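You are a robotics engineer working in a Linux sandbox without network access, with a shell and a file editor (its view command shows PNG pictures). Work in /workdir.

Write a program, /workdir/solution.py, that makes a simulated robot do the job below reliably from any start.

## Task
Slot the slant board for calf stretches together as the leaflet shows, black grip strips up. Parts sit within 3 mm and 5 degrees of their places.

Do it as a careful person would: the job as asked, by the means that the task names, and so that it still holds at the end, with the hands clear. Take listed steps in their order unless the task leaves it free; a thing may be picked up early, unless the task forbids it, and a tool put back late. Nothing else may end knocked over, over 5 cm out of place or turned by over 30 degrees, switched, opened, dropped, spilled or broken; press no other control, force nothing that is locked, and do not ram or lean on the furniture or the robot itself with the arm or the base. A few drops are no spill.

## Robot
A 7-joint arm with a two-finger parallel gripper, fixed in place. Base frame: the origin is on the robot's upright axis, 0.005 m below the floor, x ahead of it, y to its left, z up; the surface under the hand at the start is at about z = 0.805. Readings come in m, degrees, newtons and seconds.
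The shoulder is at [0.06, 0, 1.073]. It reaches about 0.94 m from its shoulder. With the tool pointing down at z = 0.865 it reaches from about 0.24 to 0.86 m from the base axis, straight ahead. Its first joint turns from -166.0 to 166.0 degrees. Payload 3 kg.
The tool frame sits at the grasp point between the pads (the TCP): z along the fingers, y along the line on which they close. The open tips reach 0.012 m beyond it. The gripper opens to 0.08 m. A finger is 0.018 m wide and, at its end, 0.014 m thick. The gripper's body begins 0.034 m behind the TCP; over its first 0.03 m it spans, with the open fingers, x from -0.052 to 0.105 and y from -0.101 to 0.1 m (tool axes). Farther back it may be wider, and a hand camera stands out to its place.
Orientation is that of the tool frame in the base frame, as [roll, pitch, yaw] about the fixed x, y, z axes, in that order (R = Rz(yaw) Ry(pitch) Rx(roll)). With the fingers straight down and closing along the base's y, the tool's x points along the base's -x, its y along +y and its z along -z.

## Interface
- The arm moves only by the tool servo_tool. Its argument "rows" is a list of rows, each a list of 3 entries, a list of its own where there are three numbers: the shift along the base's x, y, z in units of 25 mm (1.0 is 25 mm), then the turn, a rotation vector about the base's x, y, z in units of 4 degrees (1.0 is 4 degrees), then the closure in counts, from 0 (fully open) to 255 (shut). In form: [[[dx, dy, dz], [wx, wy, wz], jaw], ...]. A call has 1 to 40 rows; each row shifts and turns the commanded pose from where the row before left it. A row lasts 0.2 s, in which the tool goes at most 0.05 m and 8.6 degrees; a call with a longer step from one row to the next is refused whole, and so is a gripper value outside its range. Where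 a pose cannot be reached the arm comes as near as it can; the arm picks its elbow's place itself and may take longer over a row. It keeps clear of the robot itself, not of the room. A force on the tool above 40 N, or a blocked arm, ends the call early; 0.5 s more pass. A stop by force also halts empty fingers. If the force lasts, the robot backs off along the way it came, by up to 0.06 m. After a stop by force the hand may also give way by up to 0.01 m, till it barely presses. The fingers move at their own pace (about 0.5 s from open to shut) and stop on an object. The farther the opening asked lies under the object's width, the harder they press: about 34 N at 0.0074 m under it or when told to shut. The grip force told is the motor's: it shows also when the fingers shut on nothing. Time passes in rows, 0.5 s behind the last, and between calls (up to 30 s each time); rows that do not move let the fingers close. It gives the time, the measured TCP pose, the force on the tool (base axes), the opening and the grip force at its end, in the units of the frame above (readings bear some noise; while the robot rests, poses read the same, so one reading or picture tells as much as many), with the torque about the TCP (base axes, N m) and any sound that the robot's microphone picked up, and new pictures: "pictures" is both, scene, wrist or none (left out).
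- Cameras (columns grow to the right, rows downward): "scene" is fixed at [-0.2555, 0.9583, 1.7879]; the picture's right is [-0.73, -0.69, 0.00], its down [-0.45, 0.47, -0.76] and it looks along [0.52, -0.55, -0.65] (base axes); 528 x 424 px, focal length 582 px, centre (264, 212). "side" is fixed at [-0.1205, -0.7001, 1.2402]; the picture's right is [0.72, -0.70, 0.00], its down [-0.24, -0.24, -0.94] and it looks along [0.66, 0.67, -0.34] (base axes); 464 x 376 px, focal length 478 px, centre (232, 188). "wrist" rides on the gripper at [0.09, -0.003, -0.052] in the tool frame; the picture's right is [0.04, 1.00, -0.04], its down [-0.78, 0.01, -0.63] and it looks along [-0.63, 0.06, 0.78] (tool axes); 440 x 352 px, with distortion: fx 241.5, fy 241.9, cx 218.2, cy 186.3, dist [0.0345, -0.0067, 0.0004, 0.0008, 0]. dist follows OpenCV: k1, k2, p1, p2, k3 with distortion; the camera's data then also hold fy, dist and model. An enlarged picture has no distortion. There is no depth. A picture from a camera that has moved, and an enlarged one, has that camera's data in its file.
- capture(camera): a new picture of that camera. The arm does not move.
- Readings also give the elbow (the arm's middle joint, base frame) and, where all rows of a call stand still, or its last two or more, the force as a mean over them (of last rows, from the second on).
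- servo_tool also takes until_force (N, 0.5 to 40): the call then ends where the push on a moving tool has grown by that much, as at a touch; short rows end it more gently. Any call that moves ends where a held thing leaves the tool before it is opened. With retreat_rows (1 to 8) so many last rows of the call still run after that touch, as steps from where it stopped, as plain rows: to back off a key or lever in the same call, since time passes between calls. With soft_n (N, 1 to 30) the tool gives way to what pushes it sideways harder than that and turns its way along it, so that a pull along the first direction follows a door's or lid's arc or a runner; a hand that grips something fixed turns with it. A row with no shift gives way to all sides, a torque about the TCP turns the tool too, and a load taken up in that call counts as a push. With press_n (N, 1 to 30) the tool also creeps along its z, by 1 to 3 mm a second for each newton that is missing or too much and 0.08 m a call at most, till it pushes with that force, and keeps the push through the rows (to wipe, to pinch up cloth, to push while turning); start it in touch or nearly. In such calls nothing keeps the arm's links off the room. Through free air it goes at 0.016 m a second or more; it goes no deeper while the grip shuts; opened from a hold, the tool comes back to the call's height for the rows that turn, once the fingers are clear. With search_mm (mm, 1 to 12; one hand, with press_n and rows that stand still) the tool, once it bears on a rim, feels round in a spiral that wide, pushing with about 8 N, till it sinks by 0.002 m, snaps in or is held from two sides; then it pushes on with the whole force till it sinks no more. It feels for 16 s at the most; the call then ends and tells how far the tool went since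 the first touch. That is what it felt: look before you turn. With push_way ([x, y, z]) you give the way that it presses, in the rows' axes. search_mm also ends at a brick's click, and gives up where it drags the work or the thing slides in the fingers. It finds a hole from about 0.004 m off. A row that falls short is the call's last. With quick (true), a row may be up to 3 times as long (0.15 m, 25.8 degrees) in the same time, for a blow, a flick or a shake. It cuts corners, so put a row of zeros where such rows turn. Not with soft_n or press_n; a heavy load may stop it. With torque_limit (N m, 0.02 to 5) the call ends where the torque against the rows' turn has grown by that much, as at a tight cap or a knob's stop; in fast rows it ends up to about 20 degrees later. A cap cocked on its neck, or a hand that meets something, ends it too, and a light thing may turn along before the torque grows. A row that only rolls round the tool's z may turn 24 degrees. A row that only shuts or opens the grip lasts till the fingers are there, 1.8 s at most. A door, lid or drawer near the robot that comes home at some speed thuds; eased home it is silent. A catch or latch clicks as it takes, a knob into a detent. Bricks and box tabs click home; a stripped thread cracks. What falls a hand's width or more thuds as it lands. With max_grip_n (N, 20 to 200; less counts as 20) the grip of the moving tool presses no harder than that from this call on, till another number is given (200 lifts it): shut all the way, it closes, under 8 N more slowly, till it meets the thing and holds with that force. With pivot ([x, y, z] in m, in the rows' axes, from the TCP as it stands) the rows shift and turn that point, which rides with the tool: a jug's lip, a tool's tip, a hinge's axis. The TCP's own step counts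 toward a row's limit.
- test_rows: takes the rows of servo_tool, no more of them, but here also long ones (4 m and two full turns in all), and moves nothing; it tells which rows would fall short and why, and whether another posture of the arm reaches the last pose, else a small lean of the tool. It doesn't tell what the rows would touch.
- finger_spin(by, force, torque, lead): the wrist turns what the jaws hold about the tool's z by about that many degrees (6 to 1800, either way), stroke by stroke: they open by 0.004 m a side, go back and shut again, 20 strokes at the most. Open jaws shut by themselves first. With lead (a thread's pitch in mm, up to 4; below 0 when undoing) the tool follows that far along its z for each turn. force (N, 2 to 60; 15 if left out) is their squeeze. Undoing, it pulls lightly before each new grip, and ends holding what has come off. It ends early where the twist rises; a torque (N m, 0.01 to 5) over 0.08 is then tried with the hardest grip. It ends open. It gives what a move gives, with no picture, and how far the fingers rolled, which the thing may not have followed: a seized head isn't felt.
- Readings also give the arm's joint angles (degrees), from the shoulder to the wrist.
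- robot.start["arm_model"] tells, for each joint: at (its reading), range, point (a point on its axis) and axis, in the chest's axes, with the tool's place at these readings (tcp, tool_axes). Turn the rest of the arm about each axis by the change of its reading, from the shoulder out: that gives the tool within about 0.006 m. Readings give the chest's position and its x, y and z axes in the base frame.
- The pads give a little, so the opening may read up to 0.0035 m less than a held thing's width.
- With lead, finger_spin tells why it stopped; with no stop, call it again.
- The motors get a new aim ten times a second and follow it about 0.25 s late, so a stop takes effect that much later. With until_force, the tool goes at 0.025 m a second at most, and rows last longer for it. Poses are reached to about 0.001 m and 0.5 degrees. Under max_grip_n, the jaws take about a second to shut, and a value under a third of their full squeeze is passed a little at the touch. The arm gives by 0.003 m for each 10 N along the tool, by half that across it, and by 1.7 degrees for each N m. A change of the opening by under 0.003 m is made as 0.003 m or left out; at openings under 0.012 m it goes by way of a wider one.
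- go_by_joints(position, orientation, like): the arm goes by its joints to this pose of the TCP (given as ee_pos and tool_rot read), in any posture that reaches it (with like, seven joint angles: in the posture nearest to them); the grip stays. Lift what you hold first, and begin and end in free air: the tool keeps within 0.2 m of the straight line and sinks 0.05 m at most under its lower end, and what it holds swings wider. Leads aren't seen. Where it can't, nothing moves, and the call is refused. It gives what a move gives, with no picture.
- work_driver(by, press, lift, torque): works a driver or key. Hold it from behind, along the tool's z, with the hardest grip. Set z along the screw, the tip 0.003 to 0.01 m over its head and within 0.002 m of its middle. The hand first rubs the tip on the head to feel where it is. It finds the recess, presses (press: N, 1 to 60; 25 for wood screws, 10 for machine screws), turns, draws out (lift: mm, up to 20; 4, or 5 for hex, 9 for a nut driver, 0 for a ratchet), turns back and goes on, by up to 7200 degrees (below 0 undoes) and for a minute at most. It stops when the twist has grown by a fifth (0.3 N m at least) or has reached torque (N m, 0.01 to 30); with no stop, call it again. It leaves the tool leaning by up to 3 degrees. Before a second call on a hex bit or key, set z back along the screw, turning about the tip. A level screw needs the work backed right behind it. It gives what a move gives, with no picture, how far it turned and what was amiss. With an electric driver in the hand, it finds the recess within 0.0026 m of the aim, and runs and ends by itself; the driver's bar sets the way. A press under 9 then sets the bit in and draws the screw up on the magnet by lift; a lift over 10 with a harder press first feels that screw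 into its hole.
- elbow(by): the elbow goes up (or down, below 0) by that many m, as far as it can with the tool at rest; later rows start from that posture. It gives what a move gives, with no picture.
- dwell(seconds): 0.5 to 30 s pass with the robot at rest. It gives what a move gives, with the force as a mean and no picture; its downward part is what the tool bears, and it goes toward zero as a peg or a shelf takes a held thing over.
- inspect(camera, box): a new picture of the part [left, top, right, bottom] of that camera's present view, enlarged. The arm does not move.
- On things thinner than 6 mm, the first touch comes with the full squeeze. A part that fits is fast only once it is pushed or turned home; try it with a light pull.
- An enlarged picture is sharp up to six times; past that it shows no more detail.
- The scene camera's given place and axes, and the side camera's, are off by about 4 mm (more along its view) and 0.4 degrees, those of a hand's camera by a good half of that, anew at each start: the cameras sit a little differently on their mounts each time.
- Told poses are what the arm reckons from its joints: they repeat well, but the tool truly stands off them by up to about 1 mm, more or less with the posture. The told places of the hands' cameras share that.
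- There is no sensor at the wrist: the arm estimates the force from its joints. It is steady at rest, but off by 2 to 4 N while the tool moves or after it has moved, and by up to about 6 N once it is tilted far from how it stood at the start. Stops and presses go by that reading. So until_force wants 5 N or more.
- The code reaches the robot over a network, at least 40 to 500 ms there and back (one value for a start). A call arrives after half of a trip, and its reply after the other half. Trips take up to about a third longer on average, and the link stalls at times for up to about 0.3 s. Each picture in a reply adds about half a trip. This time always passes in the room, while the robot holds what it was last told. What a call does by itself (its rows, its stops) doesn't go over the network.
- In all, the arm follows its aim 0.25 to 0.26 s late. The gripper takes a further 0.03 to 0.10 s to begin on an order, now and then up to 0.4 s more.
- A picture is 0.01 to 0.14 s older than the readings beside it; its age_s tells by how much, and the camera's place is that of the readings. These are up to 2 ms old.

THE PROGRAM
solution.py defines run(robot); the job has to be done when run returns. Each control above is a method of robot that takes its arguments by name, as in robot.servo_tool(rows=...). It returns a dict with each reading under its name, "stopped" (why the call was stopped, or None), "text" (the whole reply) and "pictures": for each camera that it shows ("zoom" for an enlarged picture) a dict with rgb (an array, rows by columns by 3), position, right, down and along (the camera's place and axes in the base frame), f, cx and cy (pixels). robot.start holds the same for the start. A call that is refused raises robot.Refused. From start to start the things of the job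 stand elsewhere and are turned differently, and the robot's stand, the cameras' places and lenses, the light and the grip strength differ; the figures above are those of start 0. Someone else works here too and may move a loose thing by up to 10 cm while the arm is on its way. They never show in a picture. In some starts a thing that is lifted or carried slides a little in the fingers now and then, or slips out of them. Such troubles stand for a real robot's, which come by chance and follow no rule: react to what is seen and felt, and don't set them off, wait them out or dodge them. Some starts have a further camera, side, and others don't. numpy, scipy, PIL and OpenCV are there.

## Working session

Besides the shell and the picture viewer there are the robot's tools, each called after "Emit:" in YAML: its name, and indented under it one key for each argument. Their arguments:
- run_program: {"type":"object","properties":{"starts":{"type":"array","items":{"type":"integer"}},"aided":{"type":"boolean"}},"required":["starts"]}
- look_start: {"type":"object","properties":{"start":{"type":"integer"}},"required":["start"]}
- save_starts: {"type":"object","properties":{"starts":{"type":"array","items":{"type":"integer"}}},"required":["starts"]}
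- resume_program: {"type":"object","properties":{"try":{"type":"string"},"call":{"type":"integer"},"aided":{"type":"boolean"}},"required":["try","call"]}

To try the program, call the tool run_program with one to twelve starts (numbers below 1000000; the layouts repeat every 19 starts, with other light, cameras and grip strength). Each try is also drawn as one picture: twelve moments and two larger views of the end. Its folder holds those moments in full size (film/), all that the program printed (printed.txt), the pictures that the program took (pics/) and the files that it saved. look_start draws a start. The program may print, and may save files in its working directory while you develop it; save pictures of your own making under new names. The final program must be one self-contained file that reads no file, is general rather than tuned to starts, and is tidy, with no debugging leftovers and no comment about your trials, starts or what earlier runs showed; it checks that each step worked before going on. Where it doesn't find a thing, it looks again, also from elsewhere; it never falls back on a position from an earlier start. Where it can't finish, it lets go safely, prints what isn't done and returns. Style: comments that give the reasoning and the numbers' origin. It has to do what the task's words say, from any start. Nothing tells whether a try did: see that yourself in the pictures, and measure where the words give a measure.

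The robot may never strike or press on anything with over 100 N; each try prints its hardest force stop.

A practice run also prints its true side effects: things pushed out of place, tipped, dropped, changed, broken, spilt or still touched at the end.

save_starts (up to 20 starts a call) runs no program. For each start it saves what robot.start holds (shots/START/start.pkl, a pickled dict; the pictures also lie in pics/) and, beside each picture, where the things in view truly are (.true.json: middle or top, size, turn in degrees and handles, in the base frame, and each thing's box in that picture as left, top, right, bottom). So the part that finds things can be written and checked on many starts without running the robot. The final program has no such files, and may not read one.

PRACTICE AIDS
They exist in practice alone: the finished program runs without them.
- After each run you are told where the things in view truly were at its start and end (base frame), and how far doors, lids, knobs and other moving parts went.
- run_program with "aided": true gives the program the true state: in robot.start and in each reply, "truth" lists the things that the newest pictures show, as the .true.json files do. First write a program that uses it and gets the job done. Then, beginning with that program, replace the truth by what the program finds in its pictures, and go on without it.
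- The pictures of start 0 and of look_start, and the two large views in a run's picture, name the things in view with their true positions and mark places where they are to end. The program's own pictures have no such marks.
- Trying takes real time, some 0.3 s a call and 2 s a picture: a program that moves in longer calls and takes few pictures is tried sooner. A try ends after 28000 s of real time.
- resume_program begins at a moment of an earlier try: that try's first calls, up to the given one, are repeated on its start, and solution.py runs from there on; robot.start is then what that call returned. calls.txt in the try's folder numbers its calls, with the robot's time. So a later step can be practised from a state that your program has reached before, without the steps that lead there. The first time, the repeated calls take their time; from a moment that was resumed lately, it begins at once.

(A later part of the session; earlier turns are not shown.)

```bash
cd /workdir && ls -la src dev && wc -l src/*.py && cat build.sh && cat src/00*.py src/10_geom.py src/20_parts.py
```

```text
dev:
total 140
drwxr-xr-x 3 agent agent  4096 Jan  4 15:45 .
drwxr-xr-x 9 agent agent  4096 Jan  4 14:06 ..
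-rw-r--r-- 1 agent agent  6719 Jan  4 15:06 35_find_v2.py
-rw-r--r-- 1 agent agent 18451 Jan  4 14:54 50_job_v1.py
-rw-r--r-- 1 agent agent  2077 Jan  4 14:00 colstat.py
-rw-r--r-- 1 agent agent   304 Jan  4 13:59 common.py
-rw-r--r-- 1 agent agent   269 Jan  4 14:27 ed.py
-rw-r--r-- 1 agent agent  7591 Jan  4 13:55 geofit.py
-rw-r--r-- 1 agent agent  3717 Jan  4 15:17 hooks.py
-rw-r--r-- 1 agent agent  1317 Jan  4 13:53 ortho0.py
-rw-r--r-- 1 agent agent  1120 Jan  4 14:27 replay.py
-rw-r--r-- 1 agent agent   853 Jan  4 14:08 show.py
drwxr-xr-x 2 agent agent  4096 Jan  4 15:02 src_v1
-rw-r--r-- 1 agent agent   707 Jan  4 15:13 t10.py
-rw-r--r-- 1 agent agent   886 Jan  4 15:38 t11.py
-rw-r--r-- 1 agent agent   692 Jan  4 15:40 t12.py
-rw-r--r-- 1 agent agent  1219 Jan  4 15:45 t13.py
-rw-r--r-- 1 agent agent   982 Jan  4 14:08 t2.py
-rw-r--r-- 1 agent agent   770 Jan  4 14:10 t3.py
-rw-r--r-- 1 agent agent   583 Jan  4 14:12 t4.py
-rw-r--r-- 1 agent agent   816 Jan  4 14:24 t5.py
-rw-r--r-- 1 agent agent   821 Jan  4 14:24 t6.py
-rw-r--r-- 1 agent agent   785 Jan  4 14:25 t7.py
-rw-r--r-- 1 agent agent   668 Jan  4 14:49 t8.py
-rw-r--r-- 1 agent agent   977 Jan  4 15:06 t9.py
-rw-r--r-- 1 agent agent  1288 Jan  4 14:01 tfind.py
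-rwxr-xr-x 1 agent agent   329 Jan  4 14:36 tr.sh
-rw-r--r-- 1 agent agent  2560 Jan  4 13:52 x1.py
-rw-r--r-- 1 agent agent   110 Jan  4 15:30 x_one.py

src:
total 112
drwxr-xr-x 2 agent agent  4096 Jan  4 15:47 .
drwxr-xr-x 9 agent agent  4096 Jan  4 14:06 ..
-rw-r--r-- 1 agent agent  1735 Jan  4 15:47 10_geom.py
-rw-r--r-- 1 agent agent 13582 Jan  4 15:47 20_parts.py
-rw-r--r-- 1 agent agent 17665 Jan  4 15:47 30_vision.py
-rw-r--r-- 1 agent agent 10895 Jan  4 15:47 35_find.py
-rw-r--r-- 1 agent agent 10881 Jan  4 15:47 40_arm.py
-rw-r--r-- 1 agent agent  6328 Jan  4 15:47 45_plan.py
-rw-r--r-- 1 agent agent 12184 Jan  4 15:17 50_scene.py
-rw-r--r-- 1 agent agent  6074 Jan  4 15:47 55_planner.py
-rw-r--r-- 1 agent agent 11024 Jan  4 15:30 60_job.py
   72 src/10_geom.py
  283 src/20_parts.py
  341 src/30_vision.py
  198 src/35_find.py
  220 src/40_arm.py
  114 src/45_plan.py
  223 src/50_scene.py
  105 src/55_planner.py
  229 src/60_job.py
 1785 total
#!/bin/bash
# build.sh [RUNDIR CALL] : with arguments, embeds the saved state for resume_program; EXTRA=file adds test code
cd /workdir; cat src/*.py dev/hooks.py $EXTRA > solution.py
if [ -n "$1" ]; then python3 -c "
import base64,zlib;print('import base64,zlib; RESUME = $2; _STATE = zlib.decompress(base64.b64decode(%r))'%base64.b64encode(zlib.compress(open('runs/$1/state_$2.pkl','rb').read())))" >> solution.py; fi
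python3 -m py_compile solution.py
import functools
import itertools

import cv2
import numpy as np
from scipy.spatial import ConvexHull
from scipy.spatial.transform import Rotation

# --------------------------------------------------------------------------------------
# Poses: 4 x 4 matrices. The whole program reckons in millimetres and degrees.
# --------------------------------------------------------------------------------------

X, Y, Z = np.eye(3)
inv = np.linalg.inv
norm = np.linalg.norm


def pose(axes=np.eye(3), place=(0, 0, 0)):
    result = np.eye(4)
    result[:3, :3], result[:3, 3] = axes, place
    return result


def shift(x=0.0, y=0.0, z=0.0):
    return pose(place=(x, y, z))


def turn(vector):
    """Rotation by a rotation vector."""
    return pose(cv2.Rodrigues(np.radians(np.asarray(vector, float)))[0])


def twist(six):
    """Pose from a shift and a rotation vector."""
    return shift(*six[:3]) @ turn(six[3:])


def untwist(frame):
    return np.r_[frame[:3, 3], Rotation.from_matrix(frame[:3, :3]).as_rotvec(degrees=True)]


def carry(frame, points):
    """Points given in a frame, in that frame's parent."""
    return np.asarray(points, float) @ frame[:3, :3].T + frame[:3, 3]


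def unit(vectors):
    return vectors / np.maximum(norm(vectors, axis=-1, keepdims=True), 1e-9)


def dot(a, b):
    return (a * b).sum(-1)


def bearing(vector):
    return np.degrees(np.arctan2(vector[1], vector[0]))


def wrap(angle):
    return (angle + 180) % 360 - 180


def apart(a, b):
    """Distance and angle between two poses."""
    six = untwist(inv(a) @ b)
    return norm(six[:3]), norm(six[3:])


def lean(frame):
    """Angle between a frame's z and the upright."""
    return np.degrees(np.arccos(np.clip(frame[2, 2], -1, 1)))


# --------------------------------------------------------------------------------------
# The kit. Sizes are nominal (measured in calibrated pictures); all parts share one scale,
# which is measured on the plate. In a part's frame x is its length, y the way that the
# jaws close on it, and z up.
# --------------------------------------------------------------------------------------

PLATE = (145.0, 85.0, 20.0)     # half length, half width, thickness
BOARD = 6.0                     # half thickness of ribs and wedges
CUT = 6.5                       # half width of every slot and notch
TAB = 12.0                      # depth of a rib's tab
GAUGE = 55.0                    # notches and holes lie this far from a part's middle
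BEVEL = 0.4                     # radius of the parts' edges
# Rib: place of its slot on the plate, half length of the tab, height, depth of notches.
RIBS = {"tall rib": (85.0, 36.0, 85.0, 42.5), "low rib": (-50.0, 22.0, 46.0, 23.0)}
WEDGE_HALF, WEDGE_LOW, SLOPE = 130.0, 33.7, 20.0
WEDGE_NOTCHES = ((-50.0, 23.0), (85.0, 43.0))       # place and height
PEGS = (16.0, 56.0, 106.0, 156.0, 206.0, 256.0)     # along the slope, from its low end
PEG_RADIUS, PEG_LENGTH, HOLE_RADIUS = 3.95, 12.0, 4.7
BARS = {"heel bar": (80.0, 13.0, 34.0), "slat": (80.0, 18.0, 16.0)}   # like PLATE
STRIP = (44.0, 11.0)            # half length and half width of a slat's grip strip
FELT = 8.0                      # thickness of the felt boards that parts are laid out on


def on_slope(along):
    """Frame on a wedge's sloping edge: x uphill, z along the pegs."""
    return shift(-WEDGE_HALF, 0, WEDGE_LOW) @ turn(-SLOPE * Y) @ shift(along)


def slope_height(x):
    return WEDGE_LOW + (x + WEDGE_HALF) * np.tan(np.radians(SLOPE))


def rectangle(u0, u1, v0, v1):
    return [(u0, v0), (u1, v0), (u1, v1), (u0, v1)]


def box(xs, ys, zs):
    return np.array(list(itertools.product(xs, ys, zs)), float)


def hull(corners):
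    """Planes (outward normal, offset) that bound a convex solid."""
    return np.unique(ConvexHull(corners).equations.round(6), axis=0)


def crossings(points, ways, planes, skin=0.0):
    """Where lines enter and leave a convex solid. Those that miss it leave before they enter."""
    outside = points @ planes[:, :3].T + planes[:, 3] + skin
    rate = ways @ planes[:, :3].T
    rate[abs(rate) < 1e-9] = 1e-9
    crossing = -outside / rate
    return np.where(rate < 0, crossing, -np.inf).max(-1), np.where(rate > 0, crossing, np.inf).min(-1)


def passage(points, way, solids):
    """Where lines first enter and last leave the solids; far out of bounds if they don't."""
    enter, leave = np.swapaxes([crossings(points, way, planes) for planes in solids], 0, 1)
    return np.where(enter < leave, enter, 1e3).min(0), np.where(enter < leave, leave, -1e3).max(0)


def hidden(points, eye, solids, skin=0.35):
    """Which points have one of the convex solids between them and the eye.

    The solids are shrunk by a skin, so that they don't hide their own near side."""
    result = np.zeros(len(points), bool)
    for planes in solids:
        enter, leave = crossings(points, eye - points, planes, skin)
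        result |= enter.clip(0) < leave.clip(max=1)
    return result


def depth_in(points, solids):
    """How deep each point lies in the solids (below 0: at least that far outside)."""
    return np.max([-(points @ p[:, :3].T + p[:, 3]).max(-1) for p in solids], axis=0)


# Kinds of edge. Any straight line in the room passes for a lengthwise edge; a part is told
# by its short and round ones. Creases (between two faces that both show) may be faint.
LONG, SHORT, ROUND, CREASE = range(4)
WALNUT, PALE, TEAL, BLACK = range(4)


class Shape:
    """What a camera can see of a part: points on its edges and on its coloured faces."""

    SPACING = 2.5

    def __init__(self):
        # An edge point is a row: place, tangent, the normals of its two faces, the way to
        # its darker side if that is known, the signed radius if it is a peg's outline, and
        # its kind.
        self.edges = np.zeros((0, 17))
        self.patches = np.zeros((0, 6))     # place and normal
        self.colours = np.zeros(0, int)
        self.solids, self.pegs, self.lines = [], [], []
        self.corners = np.zeros((0, 3))

    def line(self, start, end, face_a, face_b, dark=0 * Z, radius=0.0):
        start, end = np.array(start, float), np.array(end, float)
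        length = norm(end - start)
        # Corners blur into the next edge, so the points keep 1.5 mm from them.
        along = np.linspace(1.5, length - 1.5, max(int(length / self.SPACING), 3))
        kind = ROUND if radius else LONG if abs(end - start)[0] > 30 else SHORT
        if length > 40:
            self.lines.append((start, end, np.add(face_a, face_b)))
        rest = np.r_[unit(end - start), face_a, face_b, dark, radius, kind]
        points = start + along[:, None] * unit(end - start)
        self.edges = np.r_[self.edges, np.c_[points, np.tile(rest, (len(along), 1))]]

    def outline(self, profile, half):
        """Edges of a board cut to an anticlockwise profile in x and z."""
        points = np.array([(x, 0, z) for x, z in profile], float)
        ends = np.roll(points, -1, axis=0)
        normals = np.cross(unit(ends - points), -Y)
        for i, (point, end) in enumerate(zip(points, ends)):
            self.line(point - half * Y, point + half * Y, normals[i], normals[i - 1])
            for side in (-Y, Y):
                self.line(point + half * side, end + half * side, normals[i], side)

    def block(self, profile, half):
        corners = np.array([(x, y, z) for x, z in profile for y in (-half, half)], float)
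        self.solids.append(hull(corners))
        self.corners = np.r_[self.corners, corners]

    def dark_rectangle(self, x, half_x, half_y):
        corners = [(u, v, 0) for u, v in rectangle(x - half_x, x + half_x, -half_y, half_y)]
        for start, end in zip(corners, corners[1:] + corners[:1]):
            self.line(start, end, Z, Z, np.cross(Z, unit(np.subtract(end, start))))

    def hole(self, x, z, face):
        angles = np.arange(20) * np.pi / 10
        out = np.c_[np.cos(angles), np.sin(angles), 0 * angles]
        rim = np.c_[(x, 0, z) + HOLE_RADIUS * out, np.cross(Z, out),
                    np.tile(np.r_[face, face], (20, 1)), -out,
                    np.tile([0, ROUND], (20, 1))]
        self.edges = np.r_[self.edges, rim]

    def paint(self, colour, normal, points):
        rows = np.c_[points, np.tile(normal, (len(points), 1))]
        self.patches = np.r_[self.patches, rows]
        self.colours = np.r_[self.colours, [colour] * len(points)]

    def edges_from(self, eye):
        """The edge points that show from the eye, their tangents, dark sides and kinds."""
        points, tangents, face_a, face_b, dark, radius, kind = np.split(
            self.edges, (3, 6, 9, 12, 15, 16), axis=1)
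        sight = unit(eye - points)
        across = unit(np.cross(tangents, sight))
        facing_a, facing_b, ridge = dot(face_a, sight), dot(face_b, sight), face_a + face_b
        rim = facing_a * facing_b < 0
        crease = ~rim & (dot(face_a, face_b) < 0.9)
        outward = across * np.sign(dot(across, ridge))[:, None]
        points = points + across * radius
        # A crease next to a face seen edge-on can't be told from that face's outline.
        shows = rim | (radius[:, 0] != 0) | (np.minimum(facing_a, facing_b) > 0.22)
        shows &= abs(dot(tangents, sight)) < 0.93
        shows[shows] = ~hidden(points[shows], eye, self.solids)
        points = points + BEVEL * (rim[:, None] * (outward - ridge)
                                   - 0.3 * crease[:, None] * ridge)
        kind = np.where(crease, CREASE, kind[:, 0])
        return points[shows], tangents[shows], dark[shows], kind[shows]


def plate_shape():
    """Origin in the middle of the top; x leads away from the teal stripe."""
    length, width, thickness = PLATE
    shape = Shape()
    shape.outline(rectangle(-length, length, -thickness, 0), width)
    shape.block(rectangle(-length, length, -thickness, 0), width)
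    # Its foot melts into its shadow; of the long top edges every third point is enough.
    shape.edges = shape.edges[shape.edges[:, 2] > -thickness][::3]
    for x, tab, _, _ in RIBS.values():
        shape.dark_rectangle(x, CUT, tab + 0.5)
    shape.line((-134.3, -width, 0), (-134.3, width, 0), Z, Z)
    shape.paint(TEAL, Z, box([-139.5], np.linspace(-75, 75, 12), [0]))
    shape.paint(WALNUT, Z, box([-120, -80, -20, 45, 110, 135], [-75, 0, 75], [0]))
    return shape


def rib_shape(name):
    """Origin in the middle of the shoulders, which come to rest on the plate."""
    _, tab, top, depth = RIBS[name]
    end, inner, outer, floor = 77.0, GAUGE - CUT, GAUGE + CUT, top - depth
    half = [(tab, -TAB), (tab, 0), (end, 0), (end, top), (outer, top), (outer, floor),
            (inner, floor), (inner, top)]
    shape = Shape()
    shape.outline(half + [(-x, z) for x, z in half[::-1]], BOARD)
    for limits in ((-end, end, 0, floor), (-inner, inner, 0, top), (outer, end, 0, top),
                   (-end, -outer, 0, top), (-tab, tab, -TAB, floor)):
        shape.block(rectangle(*limits), BOARD)
    xs = [-70, -40, -20, 0, 20, 40, 70]
    shape.paint(WALNUT, Z, box(xs, [0], [top]))
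    for side in (-1, 1):
        shape.paint(WALNUT, side * Y, box(xs, [side * BOARD], [10, top - 8]))
    return shape


def wedge_shape():
    """Origin in the middle of the foot; x leads to the high end."""
    end = WEDGE_HALF
    (low_x, low_z), (high_x, high_z) = WEDGE_NOTCHES
    profile = [(-end, 0)]
    for x, z in WEDGE_NOTCHES:
        profile += [(x - CUT, 0), (x - CUT, z), (x + CUT, z), (x + CUT, 0)]
    shape = Shape()
    shape.outline(profile + [(end, 0), (end, slope_height(end)), (-end, WEDGE_LOW)], BOARD)
    for x0, x1, z in ((-end, low_x - CUT, 0), (low_x + CUT, high_x - CUT, 0),
                      (high_x + CUT, end, 0), (-end, 0, low_z), (0, end, high_z)):
        shape.block([(x0, z), (x1, z), (x1, slope_height(x1)), (x0, slope_height(x0))], BOARD)
    for along in PEGS:
        # The last 2 mm of a peg are tapered.
        foot, neck, tip = carry(on_slope(along), box([0], [0], [0, 10, PEG_LENGTH]))
        shape.corners = np.r_[shape.corners, [tip]]
        sides = [-PEG_RADIUS, PEG_RADIUS]
        shape.pegs.append(hull(carry(on_slope(along), box(sides, sides, [0, PEG_LENGTH]))))
        for side in (-1, 1):
            shape.line(foot, neck, 0 * Z, 0 * Z, radius=side * PEG_RADIUS)
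    xs = np.array([-120, -95, -70, -25, 5, 35, 60, 105, 122])
    shape.paint(PALE, on_slope(0)[:3, 2], np.c_[xs, 0 * xs, slope_height(xs)])
    for side in (-1, 1):
        for zs in (0 * xs + 10, slope_height(xs) - 10):
            shape.paint(PALE, side * Y, np.c_[xs, 0 * xs + side * BOARD, zs])
    return shape


def bar_shape(name):
    """Origin in the middle of the top."""
    length, width, height = BARS[name]
    shape = Shape()
    shape.outline(rectangle(-length, length, -height, 0), width)
    shape.block(rectangle(-length, length, -height, 0), width)
    for x in (-GAUGE, GAUGE):
        shape.hole(x, 0, Z)
        shape.hole(x, -height, -Z)
    colour = PALE if name == "slat" else TEAL
    xs, ys = [-72, -40, -20, 0, 20, 40, 72], [-width / 2, width / 2]
    if name == "slat":
        shape.dark_rectangle(0, *STRIP)
        shape.paint(BLACK, Z, box([-36, -18, 0, 18, 36], [-5, 5], [0]))
        shape.paint(PALE, Z, box([-72, -64, 64, 72], ys, [0]))
        shape.paint(PALE, Z, box([-30, 0, 30], [-14.5, 14.5], [0]))
    else:
        shape.paint(colour, Z, box(xs, ys, [0]))
    shape.paint(colour, -Z, box(xs, ys, [-height]))
    for side in (-1, 1):
        shape.paint(colour, side * Y, box(xs, [side * width], [-height / 2]))
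    return shape


SHAPES = {"plate": plate_shape(), "wedge": wedge_shape(),
          **{name: rib_shape(name) for name in RIBS},
          **{name: bar_shape(name) for name in BARS}}

# The hand, in the tool's frame. A finger is 14.5 thick over its last 18 mm, then it flares.
TIP, FINGER, FINGER_HALF_WIDTH, FULLY_OPEN = 12.0, 14.5, 9.0, 80.0


def hand_blocks(opening, lens=None):
    """Corners of the convex blocks that make up body, wrist, the box on the hand's back and
    the fingers; given the place of the lens, also the camera."""
    blocks = [np.r_[box([-21, 21], [-102, 102], [-34]), box([-32, 32], [-103, 103], [-85, -105])],
              box([-55, 55], [-55, 55], [-260, -105]), box([-54, -20], [-46, 46], [-70, -41])]
    for side in (-1, 1):
        pad, xs = opening / 2, [-FINGER_HALF_WIDTH, FINGER_HALF_WIDTH]
        tip_ys = [side * pad, side * (pad + FINGER)]
        blocks.append(box(xs, tip_ys, [TIP - 19, TIP]))
        blocks.append(np.r_[box(xs, tip_ys, [TIP - 19]),
                            box([-11, 11], [side * (pad + 10), side * (pad + 27)], [-36, -24])])
    if lens is not None:
        blocks.append(lens + np.r_[box([-18, 26], [-20, 20], [-32, 12]), box([-60], [0], [-40])])
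    return blocks


def skin_points(corners, spacing):
    """Points all over a convex block."""
    points = []
    for triangle in corners[ConvexHull(corners).simplices]:
        steps = np.linspace(0, 1, int(norm(triangle - np.roll(triangle, 1, 0), axis=1).max() / spacing) + 2)
        shares = box(steps, steps, [0])[:, :2]
        points.append(triangle[0] + shares[shares.sum(1) < 1.001] @ (triangle[1:] - triangle[0]))
    points = np.concatenate(points)
    return np.r_[corners, points[np.unique(points // spacing, axis=0, return_index=True)[1]]]cat: 'src/00*.py': No such file or directory
```

```bash
cd /workdir && cat src/30_vision.py
```

```text
# --------------------------------------------------------------------------------------
# Seeing: a coarse search by edges and colours, then a fit of the model's edges.
# --------------------------------------------------------------------------------------

class Part:
    """A part of the kit. Its pose is in the base frame or, while held, in the tool's."""

    def __init__(self, name, frame, scale, held=False):
        self.name, self.pose, self.scale, self.held = name, frame, scale, held
        self.shape = SHAPES[name]
        self.score = 0.0

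    def at(self, frame, held=False):
        return Part(self.name, frame, self.scale, held)

    def stretched(self, tool=None):
        """The pose with the scale in it: from nominal sizes to the base frame."""
        frame = tool @ self.pose if self.held else self.pose
        return frame @ np.diag([self.scale] * 3 + [1])

    def solids(self, tool=None, pegs=False):
        back = inv(self.stretched(tool)) * self.scale
        return [planes @ back for planes in self.shape.solids + pegs * self.shape.pegs]

    def outline(self, count=60):
        return carry(self.stretched(), np.r_[thinned(self.shape.edges, count)[:, :3], self.shape.corners])

    def corners(self, tool=None):
        return carry(self.stretched(tool), self.shape.corners)

    def middle(self):
        corners = self.shape.corners
        return carry(self.stretched(), (corners.min(0) + corners.max(0)) / 2)


def joined(parts):
    """The parts as one, in the frame of the first."""
    whole = parts[0].at(parts[0].pose)
    whole.shape = shape = Shape()
    for part in parts:
        frame, rows = inv(whole.stretched()) @ part.stretched(), part.shape.edges
        vectors = (rows[:, 3:15].reshape(-1, 3) @ frame[:3, :3].T).reshape(-1, 12)
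        shape.edges = np.r_[shape.edges, np.c_[carry(frame, rows[:, :3]), vectors, rows[:, 15:]]]
        shape.solids += [planes @ inv(frame) for planes in part.shape.solids]
    return whole


def ramp(values, zero, one):
    return np.clip((values - zero) / (one - zero), 0, 1)


def thinned(rows, count):
    return rows[np.linspace(0, len(rows) - 1, count).round().astype(int)]


def sample(image, pixels, how=cv2.INTER_LINEAR):
    """The image at an array of (column, row), of any shape."""
    flat = pixels.reshape(len(pixels), -1, 2).astype(np.float32)
    values = cv2.remap(image, flat, None, how, borderMode=cv2.BORDER_REPLICATE)
    return values.reshape(pixels.shape[:-1] + image.shape[2:])


class Camera:
    """A camera's lens, how it sits off its told pose, and the mean grey of its pictures."""

    def __init__(self, name="wrist", picture=None):
        self.name = name
        self.lens = picture and {key: value for key, value in picture.items() if key != "rgb"}
        self.size = picture and np.array(picture["rgb"].shape[1::-1])
        self.error = np.eye(4)
        self.grey = 128.0

    def crop(self, points):
        """The box of pixels that frames the points, given in the camera's frame."""
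        lens, size = self.lens, self.size
        ratio = np.clip(points[:, :2] / np.maximum(points[:, 2:], 1), -1.3, 1.3)
        bulge = 1 + lens.get("dist", [0])[0] * dot(ratio, ratio)[:, None]
        pixels = ratio * bulge * lens["f"] + (lens["cx"], lens["cy"])
        low, high = np.clip([pixels.min(0) - 8, pixels.max(0) + 8], 0, size)
        half = size * np.clip(((high - low) / size).max(), 0.2, 1) / 2
        middle = np.clip((low + high) / 2, half, size - half)
        return [int(value) for value in (*(middle - half), *(middle + half))]


def camera_pose(picture):
    axes = np.c_[picture["right"], picture["down"], picture["along"]]
    return pose(Rotation.from_matrix(axes).as_matrix(), 1000 * np.array(picture["position"]))


class View:
    """An enlarged (so undistorted) picture, with the hand's state when it was taken."""

    DIRECTIONS = 8
    # Brightness and two colour differences. Colour counts more, as shadows have none.
    OPPONENT = np.array([[1 / 3, 1 / 3, 1 / 3], [0.9, -0.9, 0], [0.4, 0.4, -0.8]], np.float32)

    def __init__(self, picture, camera, tool, robot_blocks, distance=470.0):
        self.camera, self.tool, self.distance = camera, tool, distance
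        self.told = camera_pose(picture)
        self.focal = picture["f"]
        self.centre = np.array([picture["cx"], picture["cy"]]) - 0.5
        self.rgb = cv2.GaussianBlur(np.asarray(picture["rgb"], np.float32), (0, 0), 0.6)
        self.size = np.array(self.rgb.shape[1::-1])
        self.hand = [hull(block) for block in robot_blocks]
        self.maps, self.segments = {}, None

    @property
    def pose(self):
        return self.told @ self.camera.error

    @property
    def eye(self):
        return self.pose[:3, 3]

    def project(self, points):
        local = carry(inv(self.pose), points)
        return local[..., :2] / np.maximum(local[..., 2:], 1) * self.focal + self.centre

    def rays(self, pixels):
        flat = (pixels - self.centre) / self.focal
        return unit(np.concatenate([flat, 1 + 0 * flat[..., :1]], -1) @ self.pose[:3, :3].T)

    def meet(self, rays, height):
        return self.eye + rays * (height - self.eye[2]) / rays[..., 2:]

    def frames(self, pixels, margin=3):
        return ((pixels > margin) & (pixels < self.size - 1 - margin)).all(-1)

    def shows(self, points, others=()):
        """Which points are in the picture, behind neither the hand nor the other parts."""
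        result = self.frames(self.project(points))
        result[result] = ~hidden(points[result], self.eye, self.hand, skin=-2.5)
        solids = [planes for other in others for planes in other.solids(self.tool)]
        result[result] = ~hidden(points[result], self.eye, solids, skin=-0.3)
        return result

    def edge_points(self, part, others=()):
        """Shape.edges_from for this picture; the points are still in the part's frame."""
        frame = part.stretched(self.tool)
        rows = part.shape.edges_from(carry(inv(frame), self.eye))
        shows = self.shows(carry(frame, rows[0]), [o for o in others if o is not part])
        return [row[shows] for row in rows]

    def colours(self, rgb):
        """How well pixels go with each of the kit's four colours, from 0 to 1.

        The bounds are wide, for the light, the camera and the wood all vary."""
        red, green, blue = np.moveaxis(np.log(rgb + 8), -1, 0)
        bright = (red + green + blue) / 3 - np.log(self.camera.grey)
        walnut = ramp(red - green, 0.06, 0.16) * ramp(bright, 0.1, -0.2)
        pale = ramp(bright, -0.6, -0.25) * ramp(red - blue, 0.05, 0.25)
        teal = ramp(green - red, 0.05, 0.25) * ramp(abs(green - blue), 0.45, 0.25)
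        black = ramp(bright, -0.05, -0.35) * ramp(abs(red - blue), 0.7, 0.45)
        return np.array([walnut * ramp(red - blue, 0.25, 0.42), pale, teal, black])

    def look_up(self, x, y, layers, cell):
        """Read coarse maps of the picture, whose pixels are `cell` mm wide at its subject,
        along the rays (x, y, 1). The first layers tell how near an edge of each direction
        is, the next ones the colours. Also returns where the picture is clear."""
        shrink = max(round(cell * self.focal / self.distance), 1)
        if shrink not in self.maps:
            rgb = cv2.resize(self.rgb, None, fx=1 / shrink, fy=1 / shrink, interpolation=cv2.INTER_AREA)
            tone = np.log(rgb + 15) @ self.OPPONENT.T
            by_x, by_y = cv2.Sobel(tone, -1, 1, 0) / 4, cv2.Sobel(tone, -1, 0, 1) / 4
            cosine, sine = dot(by_x, by_x) - dot(by_y, by_y), 2 * dot(by_x, by_y)
            power = np.hypot(cosine, sine)
            # Wood grain gives steps of up to 10 %, which count half.
            strength, normal = power / (power + 0.1 ** 2), np.arctan2(sine, cosine) / 2
            edges = [strength * np.sin(normal - k * np.pi / self.DIRECTIONS) ** 8
                     for k in range(self.DIRECTIONS)]
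            edges = [cv2.GaussianBlur(cv2.dilate(edge, None), (0, 0), 0.8) for edge in edges]
            clear = np.pad(np.ones(np.subtract(power.shape, 2), np.uint8), 1)
            self.maps[shrink] = np.r_[edges, self.colours(rgb)].astype(np.float32) * clear, clear
        maps, clear = self.maps[shrink]
        column, row = (np.clip((ray * self.focal + centre + 0.5) / shrink, 0, size - 1).astype(np.int32)
                       for ray, centre, size in zip((x, y), self.centre.tolist(), clear.shape[::-1]))
        index = row * clear.shape[1] + column
        return maps.take(index + layers * clear.size), clear.take(index)

    def direction(self, x, y):
        """The layer for edges that run along (x, y)."""
        return np.rint(np.arctan2(y, x) * (self.DIRECTIONS / np.pi)).astype(np.int32) % self.DIRECTIONS


def likeness(part, frames, views):
    """How well the views go with the part in each of many poses, roughly, from 0 to 1."""
    if len(frames) > 5000:
        return np.concatenate([likeness(part, some, views) for some in np.array_split(frames, 2)])
    # The plate is sought before its size is known, so on coarser maps.
    shape, cell = part.shape, 4.0 if part.name == "plate" else 2.0
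    rows = np.concatenate([thinned(shape.edges[shape.edges[:, -1] == kind], 28)
                           for kind in (LONG, SHORT)]).astype(np.float32)
    points, tangents, face_a, face_b = np.split(rows[:, :12], 4, axis=1)
    patches, normals = np.split(shape.patches.astype(np.float32), 2, axis=1)
    # Half a view with nothing in it is counted in, so that more views make a pose likelier.
    total, seen = np.zeros(len(frames)), 0.5
    for view in views if len(frames) else ():
        local = (inv(view.pose) @ (view.tool if part.held else np.eye(4)) @ frames).astype(np.float32)
        axes, places = local[:, :3, :3], local[:, :3, 3:] / np.float32(part.scale)
        eyes = -(axes * places).sum(1)

        def turned(vectors):
            return (axes.reshape(-1, 3) @ vectors.T).reshape(len(frames), 3, -1)

        def rays(points):
            x, y, z = np.moveaxis(turned(points) + places, 1, 0)
            return x / np.maximum(z, 1), y / np.maximum(z, 1)

        x, y = rays(points)
        along = turned(tangents)
        layers = view.direction(along[:, 0] - x * along[:, 2], along[:, 1] - y * along[:, 2])
        near, clear = view.look_up(x, y, layers, cell)
        shows = clear & ((eyes @ face_a.T > dot(points, face_a)) | (eyes @ face_b.T > dot(points, face_b)))
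        sums, counts = (values.reshape(len(frames), 2, -1).sum(2) for values in (near * shows, shows))
        score, share = np.sqrt((sums / (counts + 1)).prod(1)), clear.mean(1) ** 2
        agree, clear = view.look_up(*rays(patches), View.DIRECTIONS + shape.colours, cell)
        shows = clear & (eyes @ normals.T - dot(patches, normals) > 0.25 * view.distance)
        for colour in set(shape.colours):
            some = shows & (shape.colours == colour)
            score *= ((agree * some).sum(1) + 1) / (some.sum(1) + 1)
        total, seen = total + share * score, seen + share
    return total / seen


class Match:
    """Edges of the picture that lie within `reach` pixels of a part's edge points."""

    def __init__(self, view, part, others, reach_mm, least_reach=2.0):
        self.view, self.part = view, part
        points, tangents, dark, self.kinds = view.edge_points(part, others)
        self.points = points
        if not len(points):
            return
        frame = part.stretched(view.tool)
        places = carry(frame, points)
        pixels = view.project(places)
        along = unit(view.project(carry(frame, points + 0.1 * tangents)) - pixels)
        self.normals = normals = along[:, ::-1] * (1, -1)
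        darker = np.sign(dot(view.project(carry(frame, points + 0.1 * dark)) - pixels, normals))
        self.per_mm = view.focal / norm(places - view.eye, axis=1)
        reach = np.clip(reach_mm * self.per_mm, least_reach, 40)[:, None]
        self.reach = reach[:, 0]
        steps = np.arange(-np.ceil(reach.max()) - 1, np.ceil(reach.max()) + 1.1, 0.5)
        # Three parallel cuts across each edge point, averaged against the grain.
        cuts = (pixels[:, None, None] + steps[:, None, None] * normals[:, None, None]
                + np.array([[-1.5], [0], [1.5]]) * along[:, None, None])
        profile = sample(view.rgb, cuts, cv2.INTER_CUBIC).mean(2) @ View.OPPONENT.T
        change = profile[:, 2:] - profile[:, :-2]
        size = norm(change, axis=2)
        before, here, after = size[:, :-2], size[:, 1:-1], size[:, 2:]
        contrast = here / (profile[:, 2:-2, 0] + 40)
        peak = (here >= before) & (here > after) & (abs(steps[2:-2]) <= reach)
        peak &= change[:, 1:-1, 0] * darker[:, None] <= 0
        merit = peak * contrast ** 0.7 * np.exp(-(steps[2:-2] / reach) ** 2)
        best = np.arange(len(points)), merit.argmax(1)
        curve = np.minimum(before[best] - 2 * here[best] + after[best], -1e-6)
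        self.offsets = steps[2:-2][best[1]] + np.clip(
            0.25 * (before[best] - after[best]) / curve, -0.5, 0.5)
        self.pixels = pixels + self.offsets[:, None] * normals
        # Below 1 % a pixel an edge is lost in the camera's grain.
        self.weights = peak[best] * ramp(contrast[best], 0.008, 0.05)

    def errors(self):
        """Distances to the matched edges in pixels, and how they change with the part's
        pose, the camera's pose and the scale."""
        view, part = self.view, self.part
        to_camera = inv(view.pose) @ part.stretched(view.tool)
        local = carry(to_camera, self.points)
        ratio = local[:, :2] / local[:, 2:]
        errors = dot(ratio * view.focal + view.centre - self.pixels, self.normals)
        slope = np.c_[self.normals, -dot(ratio, self.normals)] * view.focal / local[:, 2:]
        own = slope @ to_camera[:3, :3] / part.scale
        by_part = np.c_[own, np.radians(np.cross(self.points * part.scale, own))]
        by_camera = -np.c_[slope, np.radians(np.cross(local, slope))]
        return errors, by_part, by_camera, dot(own, self.points)


def fit(parts, views, slack, others=(), reaches=(4, 2.5, 1.5, 1, 0.6), camera_slack=None,
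        scale_slack=1e-6):
    """Move the parts until their edges lie on those in the pictures.

    slack says how far each part may be from its pose, along and about its own axes. With
    camera_slack, the camera of the last view is corrected too; with scale_slack, the scale."""
    count, camera = len(parts), views[-1].camera
    firsts = [part.pose for part in parts]
    first_error, first_scale = camera.error, parts[0].scale
    stiffness = 1 / np.r_[np.broadcast_to(slack, (count, 6)).ravel(),
                          camera_slack or [1e-4] * 6, scale_slack] ** 2
    everything = list(parts) + [other for other in others if other not in parts]
    for reach in reaches:
        matches = [(k, Match(view, part, everything, reach))
                   for k, part in enumerate(parts) for view in views]
        for _ in range(4):
            gone = [untwist(inv(first) @ part.pose) for first, part in zip(firsts, parts)]
            gone += [untwist(inv(first_error) @ camera.error), [parts[0].scale - first_scale]]
            curvature, gradient = np.diag(stiffness), stiffness * np.concatenate(gone)
            for k, match in matches:
                if len(match.points):
                    errors, by_part, by_camera, by_scale = match.errors()
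                    slopes = np.c_[by_part, by_camera * (match.view.camera is camera), by_scale]
                    # Cauchy weights: a point that has caught a foreign edge counts little.
                    weights = match.weights / (1 + (4 * errors / match.reach) ** 2)
                    # However sharp the picture, the model is no better than some 0.3 mm,
                    # and some ten neighbouring points share their error.
                    weights = 0.1 * weights / (0.5 ** 2 + (0.3 * match.per_mm) ** 2)
                    columns = np.r_[6 * k:6 * k + 6, 6 * count:6 * count + 7]
                    curvature[np.ix_(columns, columns)] += slopes.T * weights @ slopes
                    gradient[columns] += slopes.T @ (weights * errors)
            step = -np.linalg.solve(curvature, gradient)
            for k, part in enumerate(parts):
                part.pose = part.pose @ twist(step[6 * k:6 * k + 6])
                part.scale += step[-1]
            if camera_slack:
                camera.error = camera.error @ twist(step[-7:-1])


def judge(part, views, others=()):
    """How well the pictures bear out the part's pose, from 0 to 1: by the shares of each
    kind of edge point that have an edge within 0.5 mm (or a pixel)."""
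    hits = {LONG: [], SHORT: [], ROUND: []}
    for view in views:
        match = Match(view, part, others, 2, least_reach=3.5)
        if len(match.points):
            near = abs(match.offsets) < np.maximum(0.5 * match.per_mm, 0.8)
            for kind in hits:
                hits[kind] += list((near * ramp(match.weights, 0, 0.5))[match.kinds == kind])
    # A handful of points could match anything, so each kind starts with a few misses.
    shares = [sum(some) / (len(some) + 3) for some in hits.values() if len(some) > 5]
    return np.prod(shares) ** (1 / len(shares)) if shares else 0.0


def clash(part, others):
    """Whether the part takes up the same room as one of the others."""
    for other in others:
        for a, b in ((part, other), (other, part)):
            points, normals = np.split(a.shape.patches, 2, axis=1)
            if (depth_in(carry(a.stretched(), points - 4 * normals), b.solids()) > -2).mean() > 0.1:
                return True
    return False
```

```bash
cd /workdir && cat src/35_find.py
```

```text
# --------------------------------------------------------------------------------------
# Finding: each straight line in a picture may be an edge of the part that is sought.
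# --------------------------------------------------------------------------------------

# Scores of judge(): true parts get 0.6 to 0.95, look-alikes in the room about half of that.
SURE, SEEN, LIKELY = 0.7, 0.5, 0.48
NO_POSES = np.zeros((0, 4, 4))


def segments(view, table):
    """The rays to both ends of each straight line that is over 30 mm long on the table."""
    if view.segments is None:
        red, green, blue = np.moveaxis(16 * np.sqrt(view.rgb), -1, 0)
        found = [cv2.createLineSegmentDetector(0, 0.8, 0.6, 1.0).detect(tone.astype(np.uint8))[0]
                 for tone in ((red + green + blue) / 3, np.clip(128 + red - blue, 0, 255))]
        pixels = np.concatenate([np.zeros((0, 1, 4))] + [f for f in found if f is not None])
        rays = view.rays(pixels.reshape(-1, 2, 2))
        rays = rays[rays[..., 2].max(1) < -0.5]
        spots = view.meet(rays, table)
        view.segments = rays[norm(spots[:, 1] - spots[:, 0], axis=1) > 30]
    return view.segments


def resting_poses(part, view, table):
    """The poses that come of sliding and turning the part where it rests, until one of its
    edges covers a line in the picture."""
    rays, frames = segments(view, table), [NO_POSES]
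    normals = unit(np.cross(rays[:, 0], rays[:, 1]))
    for start, end, ridge in part.shape.lines:
        start, end = carry(part.stretched(), [start, end])
        way, length = unit(end - start), norm(end - start)
        if part.pose[2, :3] @ ridge < 0.5:
            continue
        # The edge has to lie in the plane of the two rays, which it does at two headings.
        spread = np.arccos(np.clip(-normals[:, 2] * way[2] / norm(normals[:, :2], axis=1)
                                   / norm(way[:2]), -1, 1))
        for side, along in itertools.product((-1, 1), np.arange(12, length - 10, 4)):
            angles = bearing(normals.T) - bearing(way) + side * np.degrees(spread)
            axes = Rotation.from_rotvec(np.outer(angles, Z), degrees=True).as_matrix()
            point = start + along * way
            spots = view.meet(rays, point[2])
            moves = np.tile(np.eye(4), (len(rays), 1, 1))
            moves[:, :3, :3], moves[:, :3, 3] = axes, spots.mean(1) - axes @ point
            fits = 0.4 * norm(spots[:, 1] - spots[:, 0], axis=1) < min(along, length - along)
            frames.append(moves[fits] @ part.pose)
    return np.concatenate(frames)


def best(part, frames, views, count):
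    return frames[np.argsort(-likeness(part, frames, views))[:count]]


def polish(part, frames, views, slack):
    """The likeliest of the poses, after they have been jiggled by less and less."""
    dice = np.random.default_rng(0)
    middle = shift(*part.at(np.eye(4)).middle())
    for share, count in ((1, 8), (0.7, 6), (0.5, 4), (0.3, 2)):
        steps = np.r_[[np.zeros(6)], dice.normal(size=(40, 6)) * slack * share]
        jiggles = np.array([middle @ twist(step) @ inv(middle) for step in steps])
        frames = (best(part, frames, views, count)[:, None] @ jiggles).reshape(-1, 4, 4)
    return part.at(best(part, frames, views, 1)[0], part.held)


def resting(part, up, height):
    """The part on a level surface, with its middle over the origin and the given axis up."""
    stance = turn(180 * X if up[2] < 0 else 90 * np.cross(up, Z))
    x, y, _ = part.at(stance).middle()
    return part.at(shift(-x, -y, height - part.at(stance).corners()[:, 2].min()) @ stance)


def at_rest(part, ups, views, table):
    """Rough poses of a part that rests level, with one of the given axes up, on the table
    or on something as thick as the plate."""
    rough = [NO_POSES]
    for up, view in itertools.product(ups, views):
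        if len(segments(view, table)):
            frames = resting_poses(resting(part, up, table + FELT), view, table)
            frames = best(part, frames, [view], 800)
            # One picture can't tell the height, so the others get a choice along its rays.
            sight = (frames @ np.r_[part.at(np.eye(4)).middle(), 1])[:, :3] - view.eye
            for rise in range(-16, 17, 8):
                rough.append(frames.copy())
                rough[-1][:, :3, 3] += rise * sight / sight[:, 2:]
    return np.concatenate(rough)


def line_in_room(rays, view, views, table):
    """The ends of a line of the picture, at the heights where the other views see it too."""
    heights = table + np.arange(-3.0, 200, 3)
    ends = view.meet(rays[:, None], heights[:, None])
    # Every pair of heights that is no steeper than 50 degrees.
    first, last = np.nonzero(abs(heights[:, None] - heights) < 1.2 * norm(ends[0, 0] - ends[1, 0]))
    support = np.zeros(len(first))
    for other in views:
        local = carry(inv(other.pose), ends).astype(np.float32)
        a, b = local[..., :2] / np.maximum(local[..., 2:], 1)
        along = b[last] - a[first]
        x, y = (a[first] + along * np.linspace(0.05, 0.95, 6, dtype=np.float32)[:, None, None]).T
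        support += other.look_up(x, y, other.direction(*along.T)[:, None], 0)[0].mean(1)
    return np.array([ends[0, first[support.argmax()]], ends[1, last[support.argmax()]]])


def leaning(part, views, table):
    """Rough poses of a part that lies any way at all: rolled about each line in the room."""
    rolls = np.array([turn(angle * X) for angle in range(0, 360, 15 if part.name in BARS else 5)])
    rolls = np.r_[rolls, turn(180 * Y) @ rolls]
    edges = [(part.scale * norm(end - start),
              inv(pose(np.c_[unit(end - start), unit(ridge), unit(np.cross(end - start, ridge))],
                       part.scale * (start + end) / 2)))
             for start, end, ridge in part.shape.lines if start[1] > 0 or part.name == "wedge"]
    rough = [NO_POSES]
    for view in views:
        helpers, frames = sorted(views, key=lambda other: norm(other.eye - view.eye))[1:5], [NO_POSES]
        for rays in segments(view, table):
            start, end = line_in_room(rays, view, helpers, table)
            way, level = unit(end - start), unit(np.cross(Z, end - start))
            line = pose(np.c_[way, level, np.cross(way, level)], (start + end) / 2) @ rolls
            line = line[line[:, :3, 1] @ unit(view.eye - start) > -0.6]
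            for length, back in edges if max(start[2], end[2]) > table + 5 else ():
                play = length - norm(end - start) + 8
                frames += [line @ (shift(slide) @ back) for slide in np.arange(3 - play / 2, play / 2, 6)]
        frames = np.concatenate(frames)
        lowest = (frames[:, 2, :3] @ part.shape.corners.T).min(1) * part.scale + frames[:, 2, 3]
        rough.append(best(part, frames[lowest > table - 12], [view], 4000))
    return np.concatenate(rough)


def find(part, rough, views, known, wanted=1):
    """Up to `wanted` such parts near the rough poses, besides the known ones; surest first."""
    middles = (rough @ np.r_[part.at(np.eye(4)).middle(), 1])[:, :3]
    scores, found, chosen = likeness(part, rough, views), [], []
    for other in known:
        scores[depth_in(middles, other.solids()) > -4] = 0
    for rank in range(30 * wanted):
        if scores.max(initial=0) < (0.12 if len(chosen) < wanted else 0.55 * chosen[-1].score):
            break
        k = scores.argmax()
        alike = (norm(middles - middles[k], axis=1) < 14) & (abs(rough[:, :, 0] @ rough[k, :, 0]) > 0.99)
        alike &= rough[:, :, 2] @ rough[k, :, 2] > 0.9
        first = scores[k]
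        scores[alike] = 0
        near = sorted(views, key=lambda view: norm(view.eye - middles[k]))
        near = [view for view in near if view.shows(part.at(rough[k]).corners()).mean() > 0.6][:5]
        if len(near) > 1:
            guess = polish(part, rough[alike], near, [2, 2, 3, 2, 2, 1.5])
            guess.rough, guess.rank = first, rank
            fit([guess], near, [5, 5, 5, 2, 2, 3], known, scale_slack=1e-6 if known else 0.05)
            guess.score = np.sqrt(judge(guess, near, known) * likeness(guess, guess.pose[None], views)[0])
            found.append(guess)
        chosen = []
        for guess in sorted(found, key=lambda guess: -guess.score):
            if guess.score > LIKELY and len(chosen) < wanted and not clash(guess, known + chosen):
                chosen.append(guess)
    return chosen


class Desk:
    """A map of where the desk is bare: there it has the colour that prevails round the
    plate, and its grain lies on the same spot from one viewpoint as from the next."""

    CELL, HALF = 2.0, 900.0

    def __init__(self, views, plate, table):
        self.origin = plate.pose[:2, 3] - self.HALF
        steps = np.arange(0, 2 * self.HALF, self.CELL)
        xs, ys = np.meshgrid(self.origin[0] + steps, self.origin[1] + steps, indexing="ij")
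        places = np.dstack([xs, ys, 0 * xs + table])
        plans, seen = [], []
        for view in views:
            pixels = view.project(places)
            plans.append(np.log(sample(view.rgb, pixels) + 8) @ View.OPPONENT.T)
            seen.append(view.shows(places.reshape(-1, 3)).reshape(xs.shape))
        ring = abs(depth_in(places + 5 * Z, plate.solids()) + 25) < 15
        colour = np.median(np.concatenate([plan[ring & mask] for plan, mask in zip(plans, seen)]), 0)
        odd = [norm((cv2.blur(plan, (3, 3)) - colour) / (0.6, 0.11, 0.16), axis=2) > 1 for plan in plans]
        grains = [plan[..., 0] - cv2.GaussianBlur(plan[..., 0], (0, 0), 2) for plan in plans]
        grains = [grain / np.sqrt(cv2.blur(grain ** 2, (9, 9)) + 1e-6) for grain in grains]
        agree, pairs = 0.0, 0.1
        for a, b, mask_a, mask_b in zip(grains, grains[1:], seen, seen[1:]):
            # The arm's told poses may be a cell out against each other.
            fits = [cv2.blur(a * np.roll(b, step, (0, 1)), (19, 19))
                    for step in itertools.product((-1, 0, 1), repeat=2)]
            agree, pairs = agree + np.max(fits, 0) * (mask_a & mask_b), pairs + (mask_a & mask_b)
        bare = (agree / pairs > 0.3) & (np.sum(np.logical_and(odd, seen), 0) < 0.4 * np.sum(seen, 0))
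        # How far it is from each cell to the nearest thing or edge.
        self.room = self.CELL * cv2.distanceTransform(bare.astype(np.uint8), cv2.DIST_L2, 3)
        # What is not bare, but has bare desk round it, is a thing of unknown height.
        top = np.zeros(bare.shape, np.uint8)
        if self.room.max() > 10:
            cv2.fillConvexPoly(top, cv2.convexHull(np.argwhere(self.room.T > 10).astype(np.int32)), 1)
        self.clutter = top & ~bare
        self.spots = places[::10, ::10][self.room[::10, ::10] > 20]

    def below(self, points, values):
        cells = np.clip((points[..., :2] - self.origin) / self.CELL, 0, len(values) - 1).astype(int)
        return values[cells[..., 0], cells[..., 1]]
```

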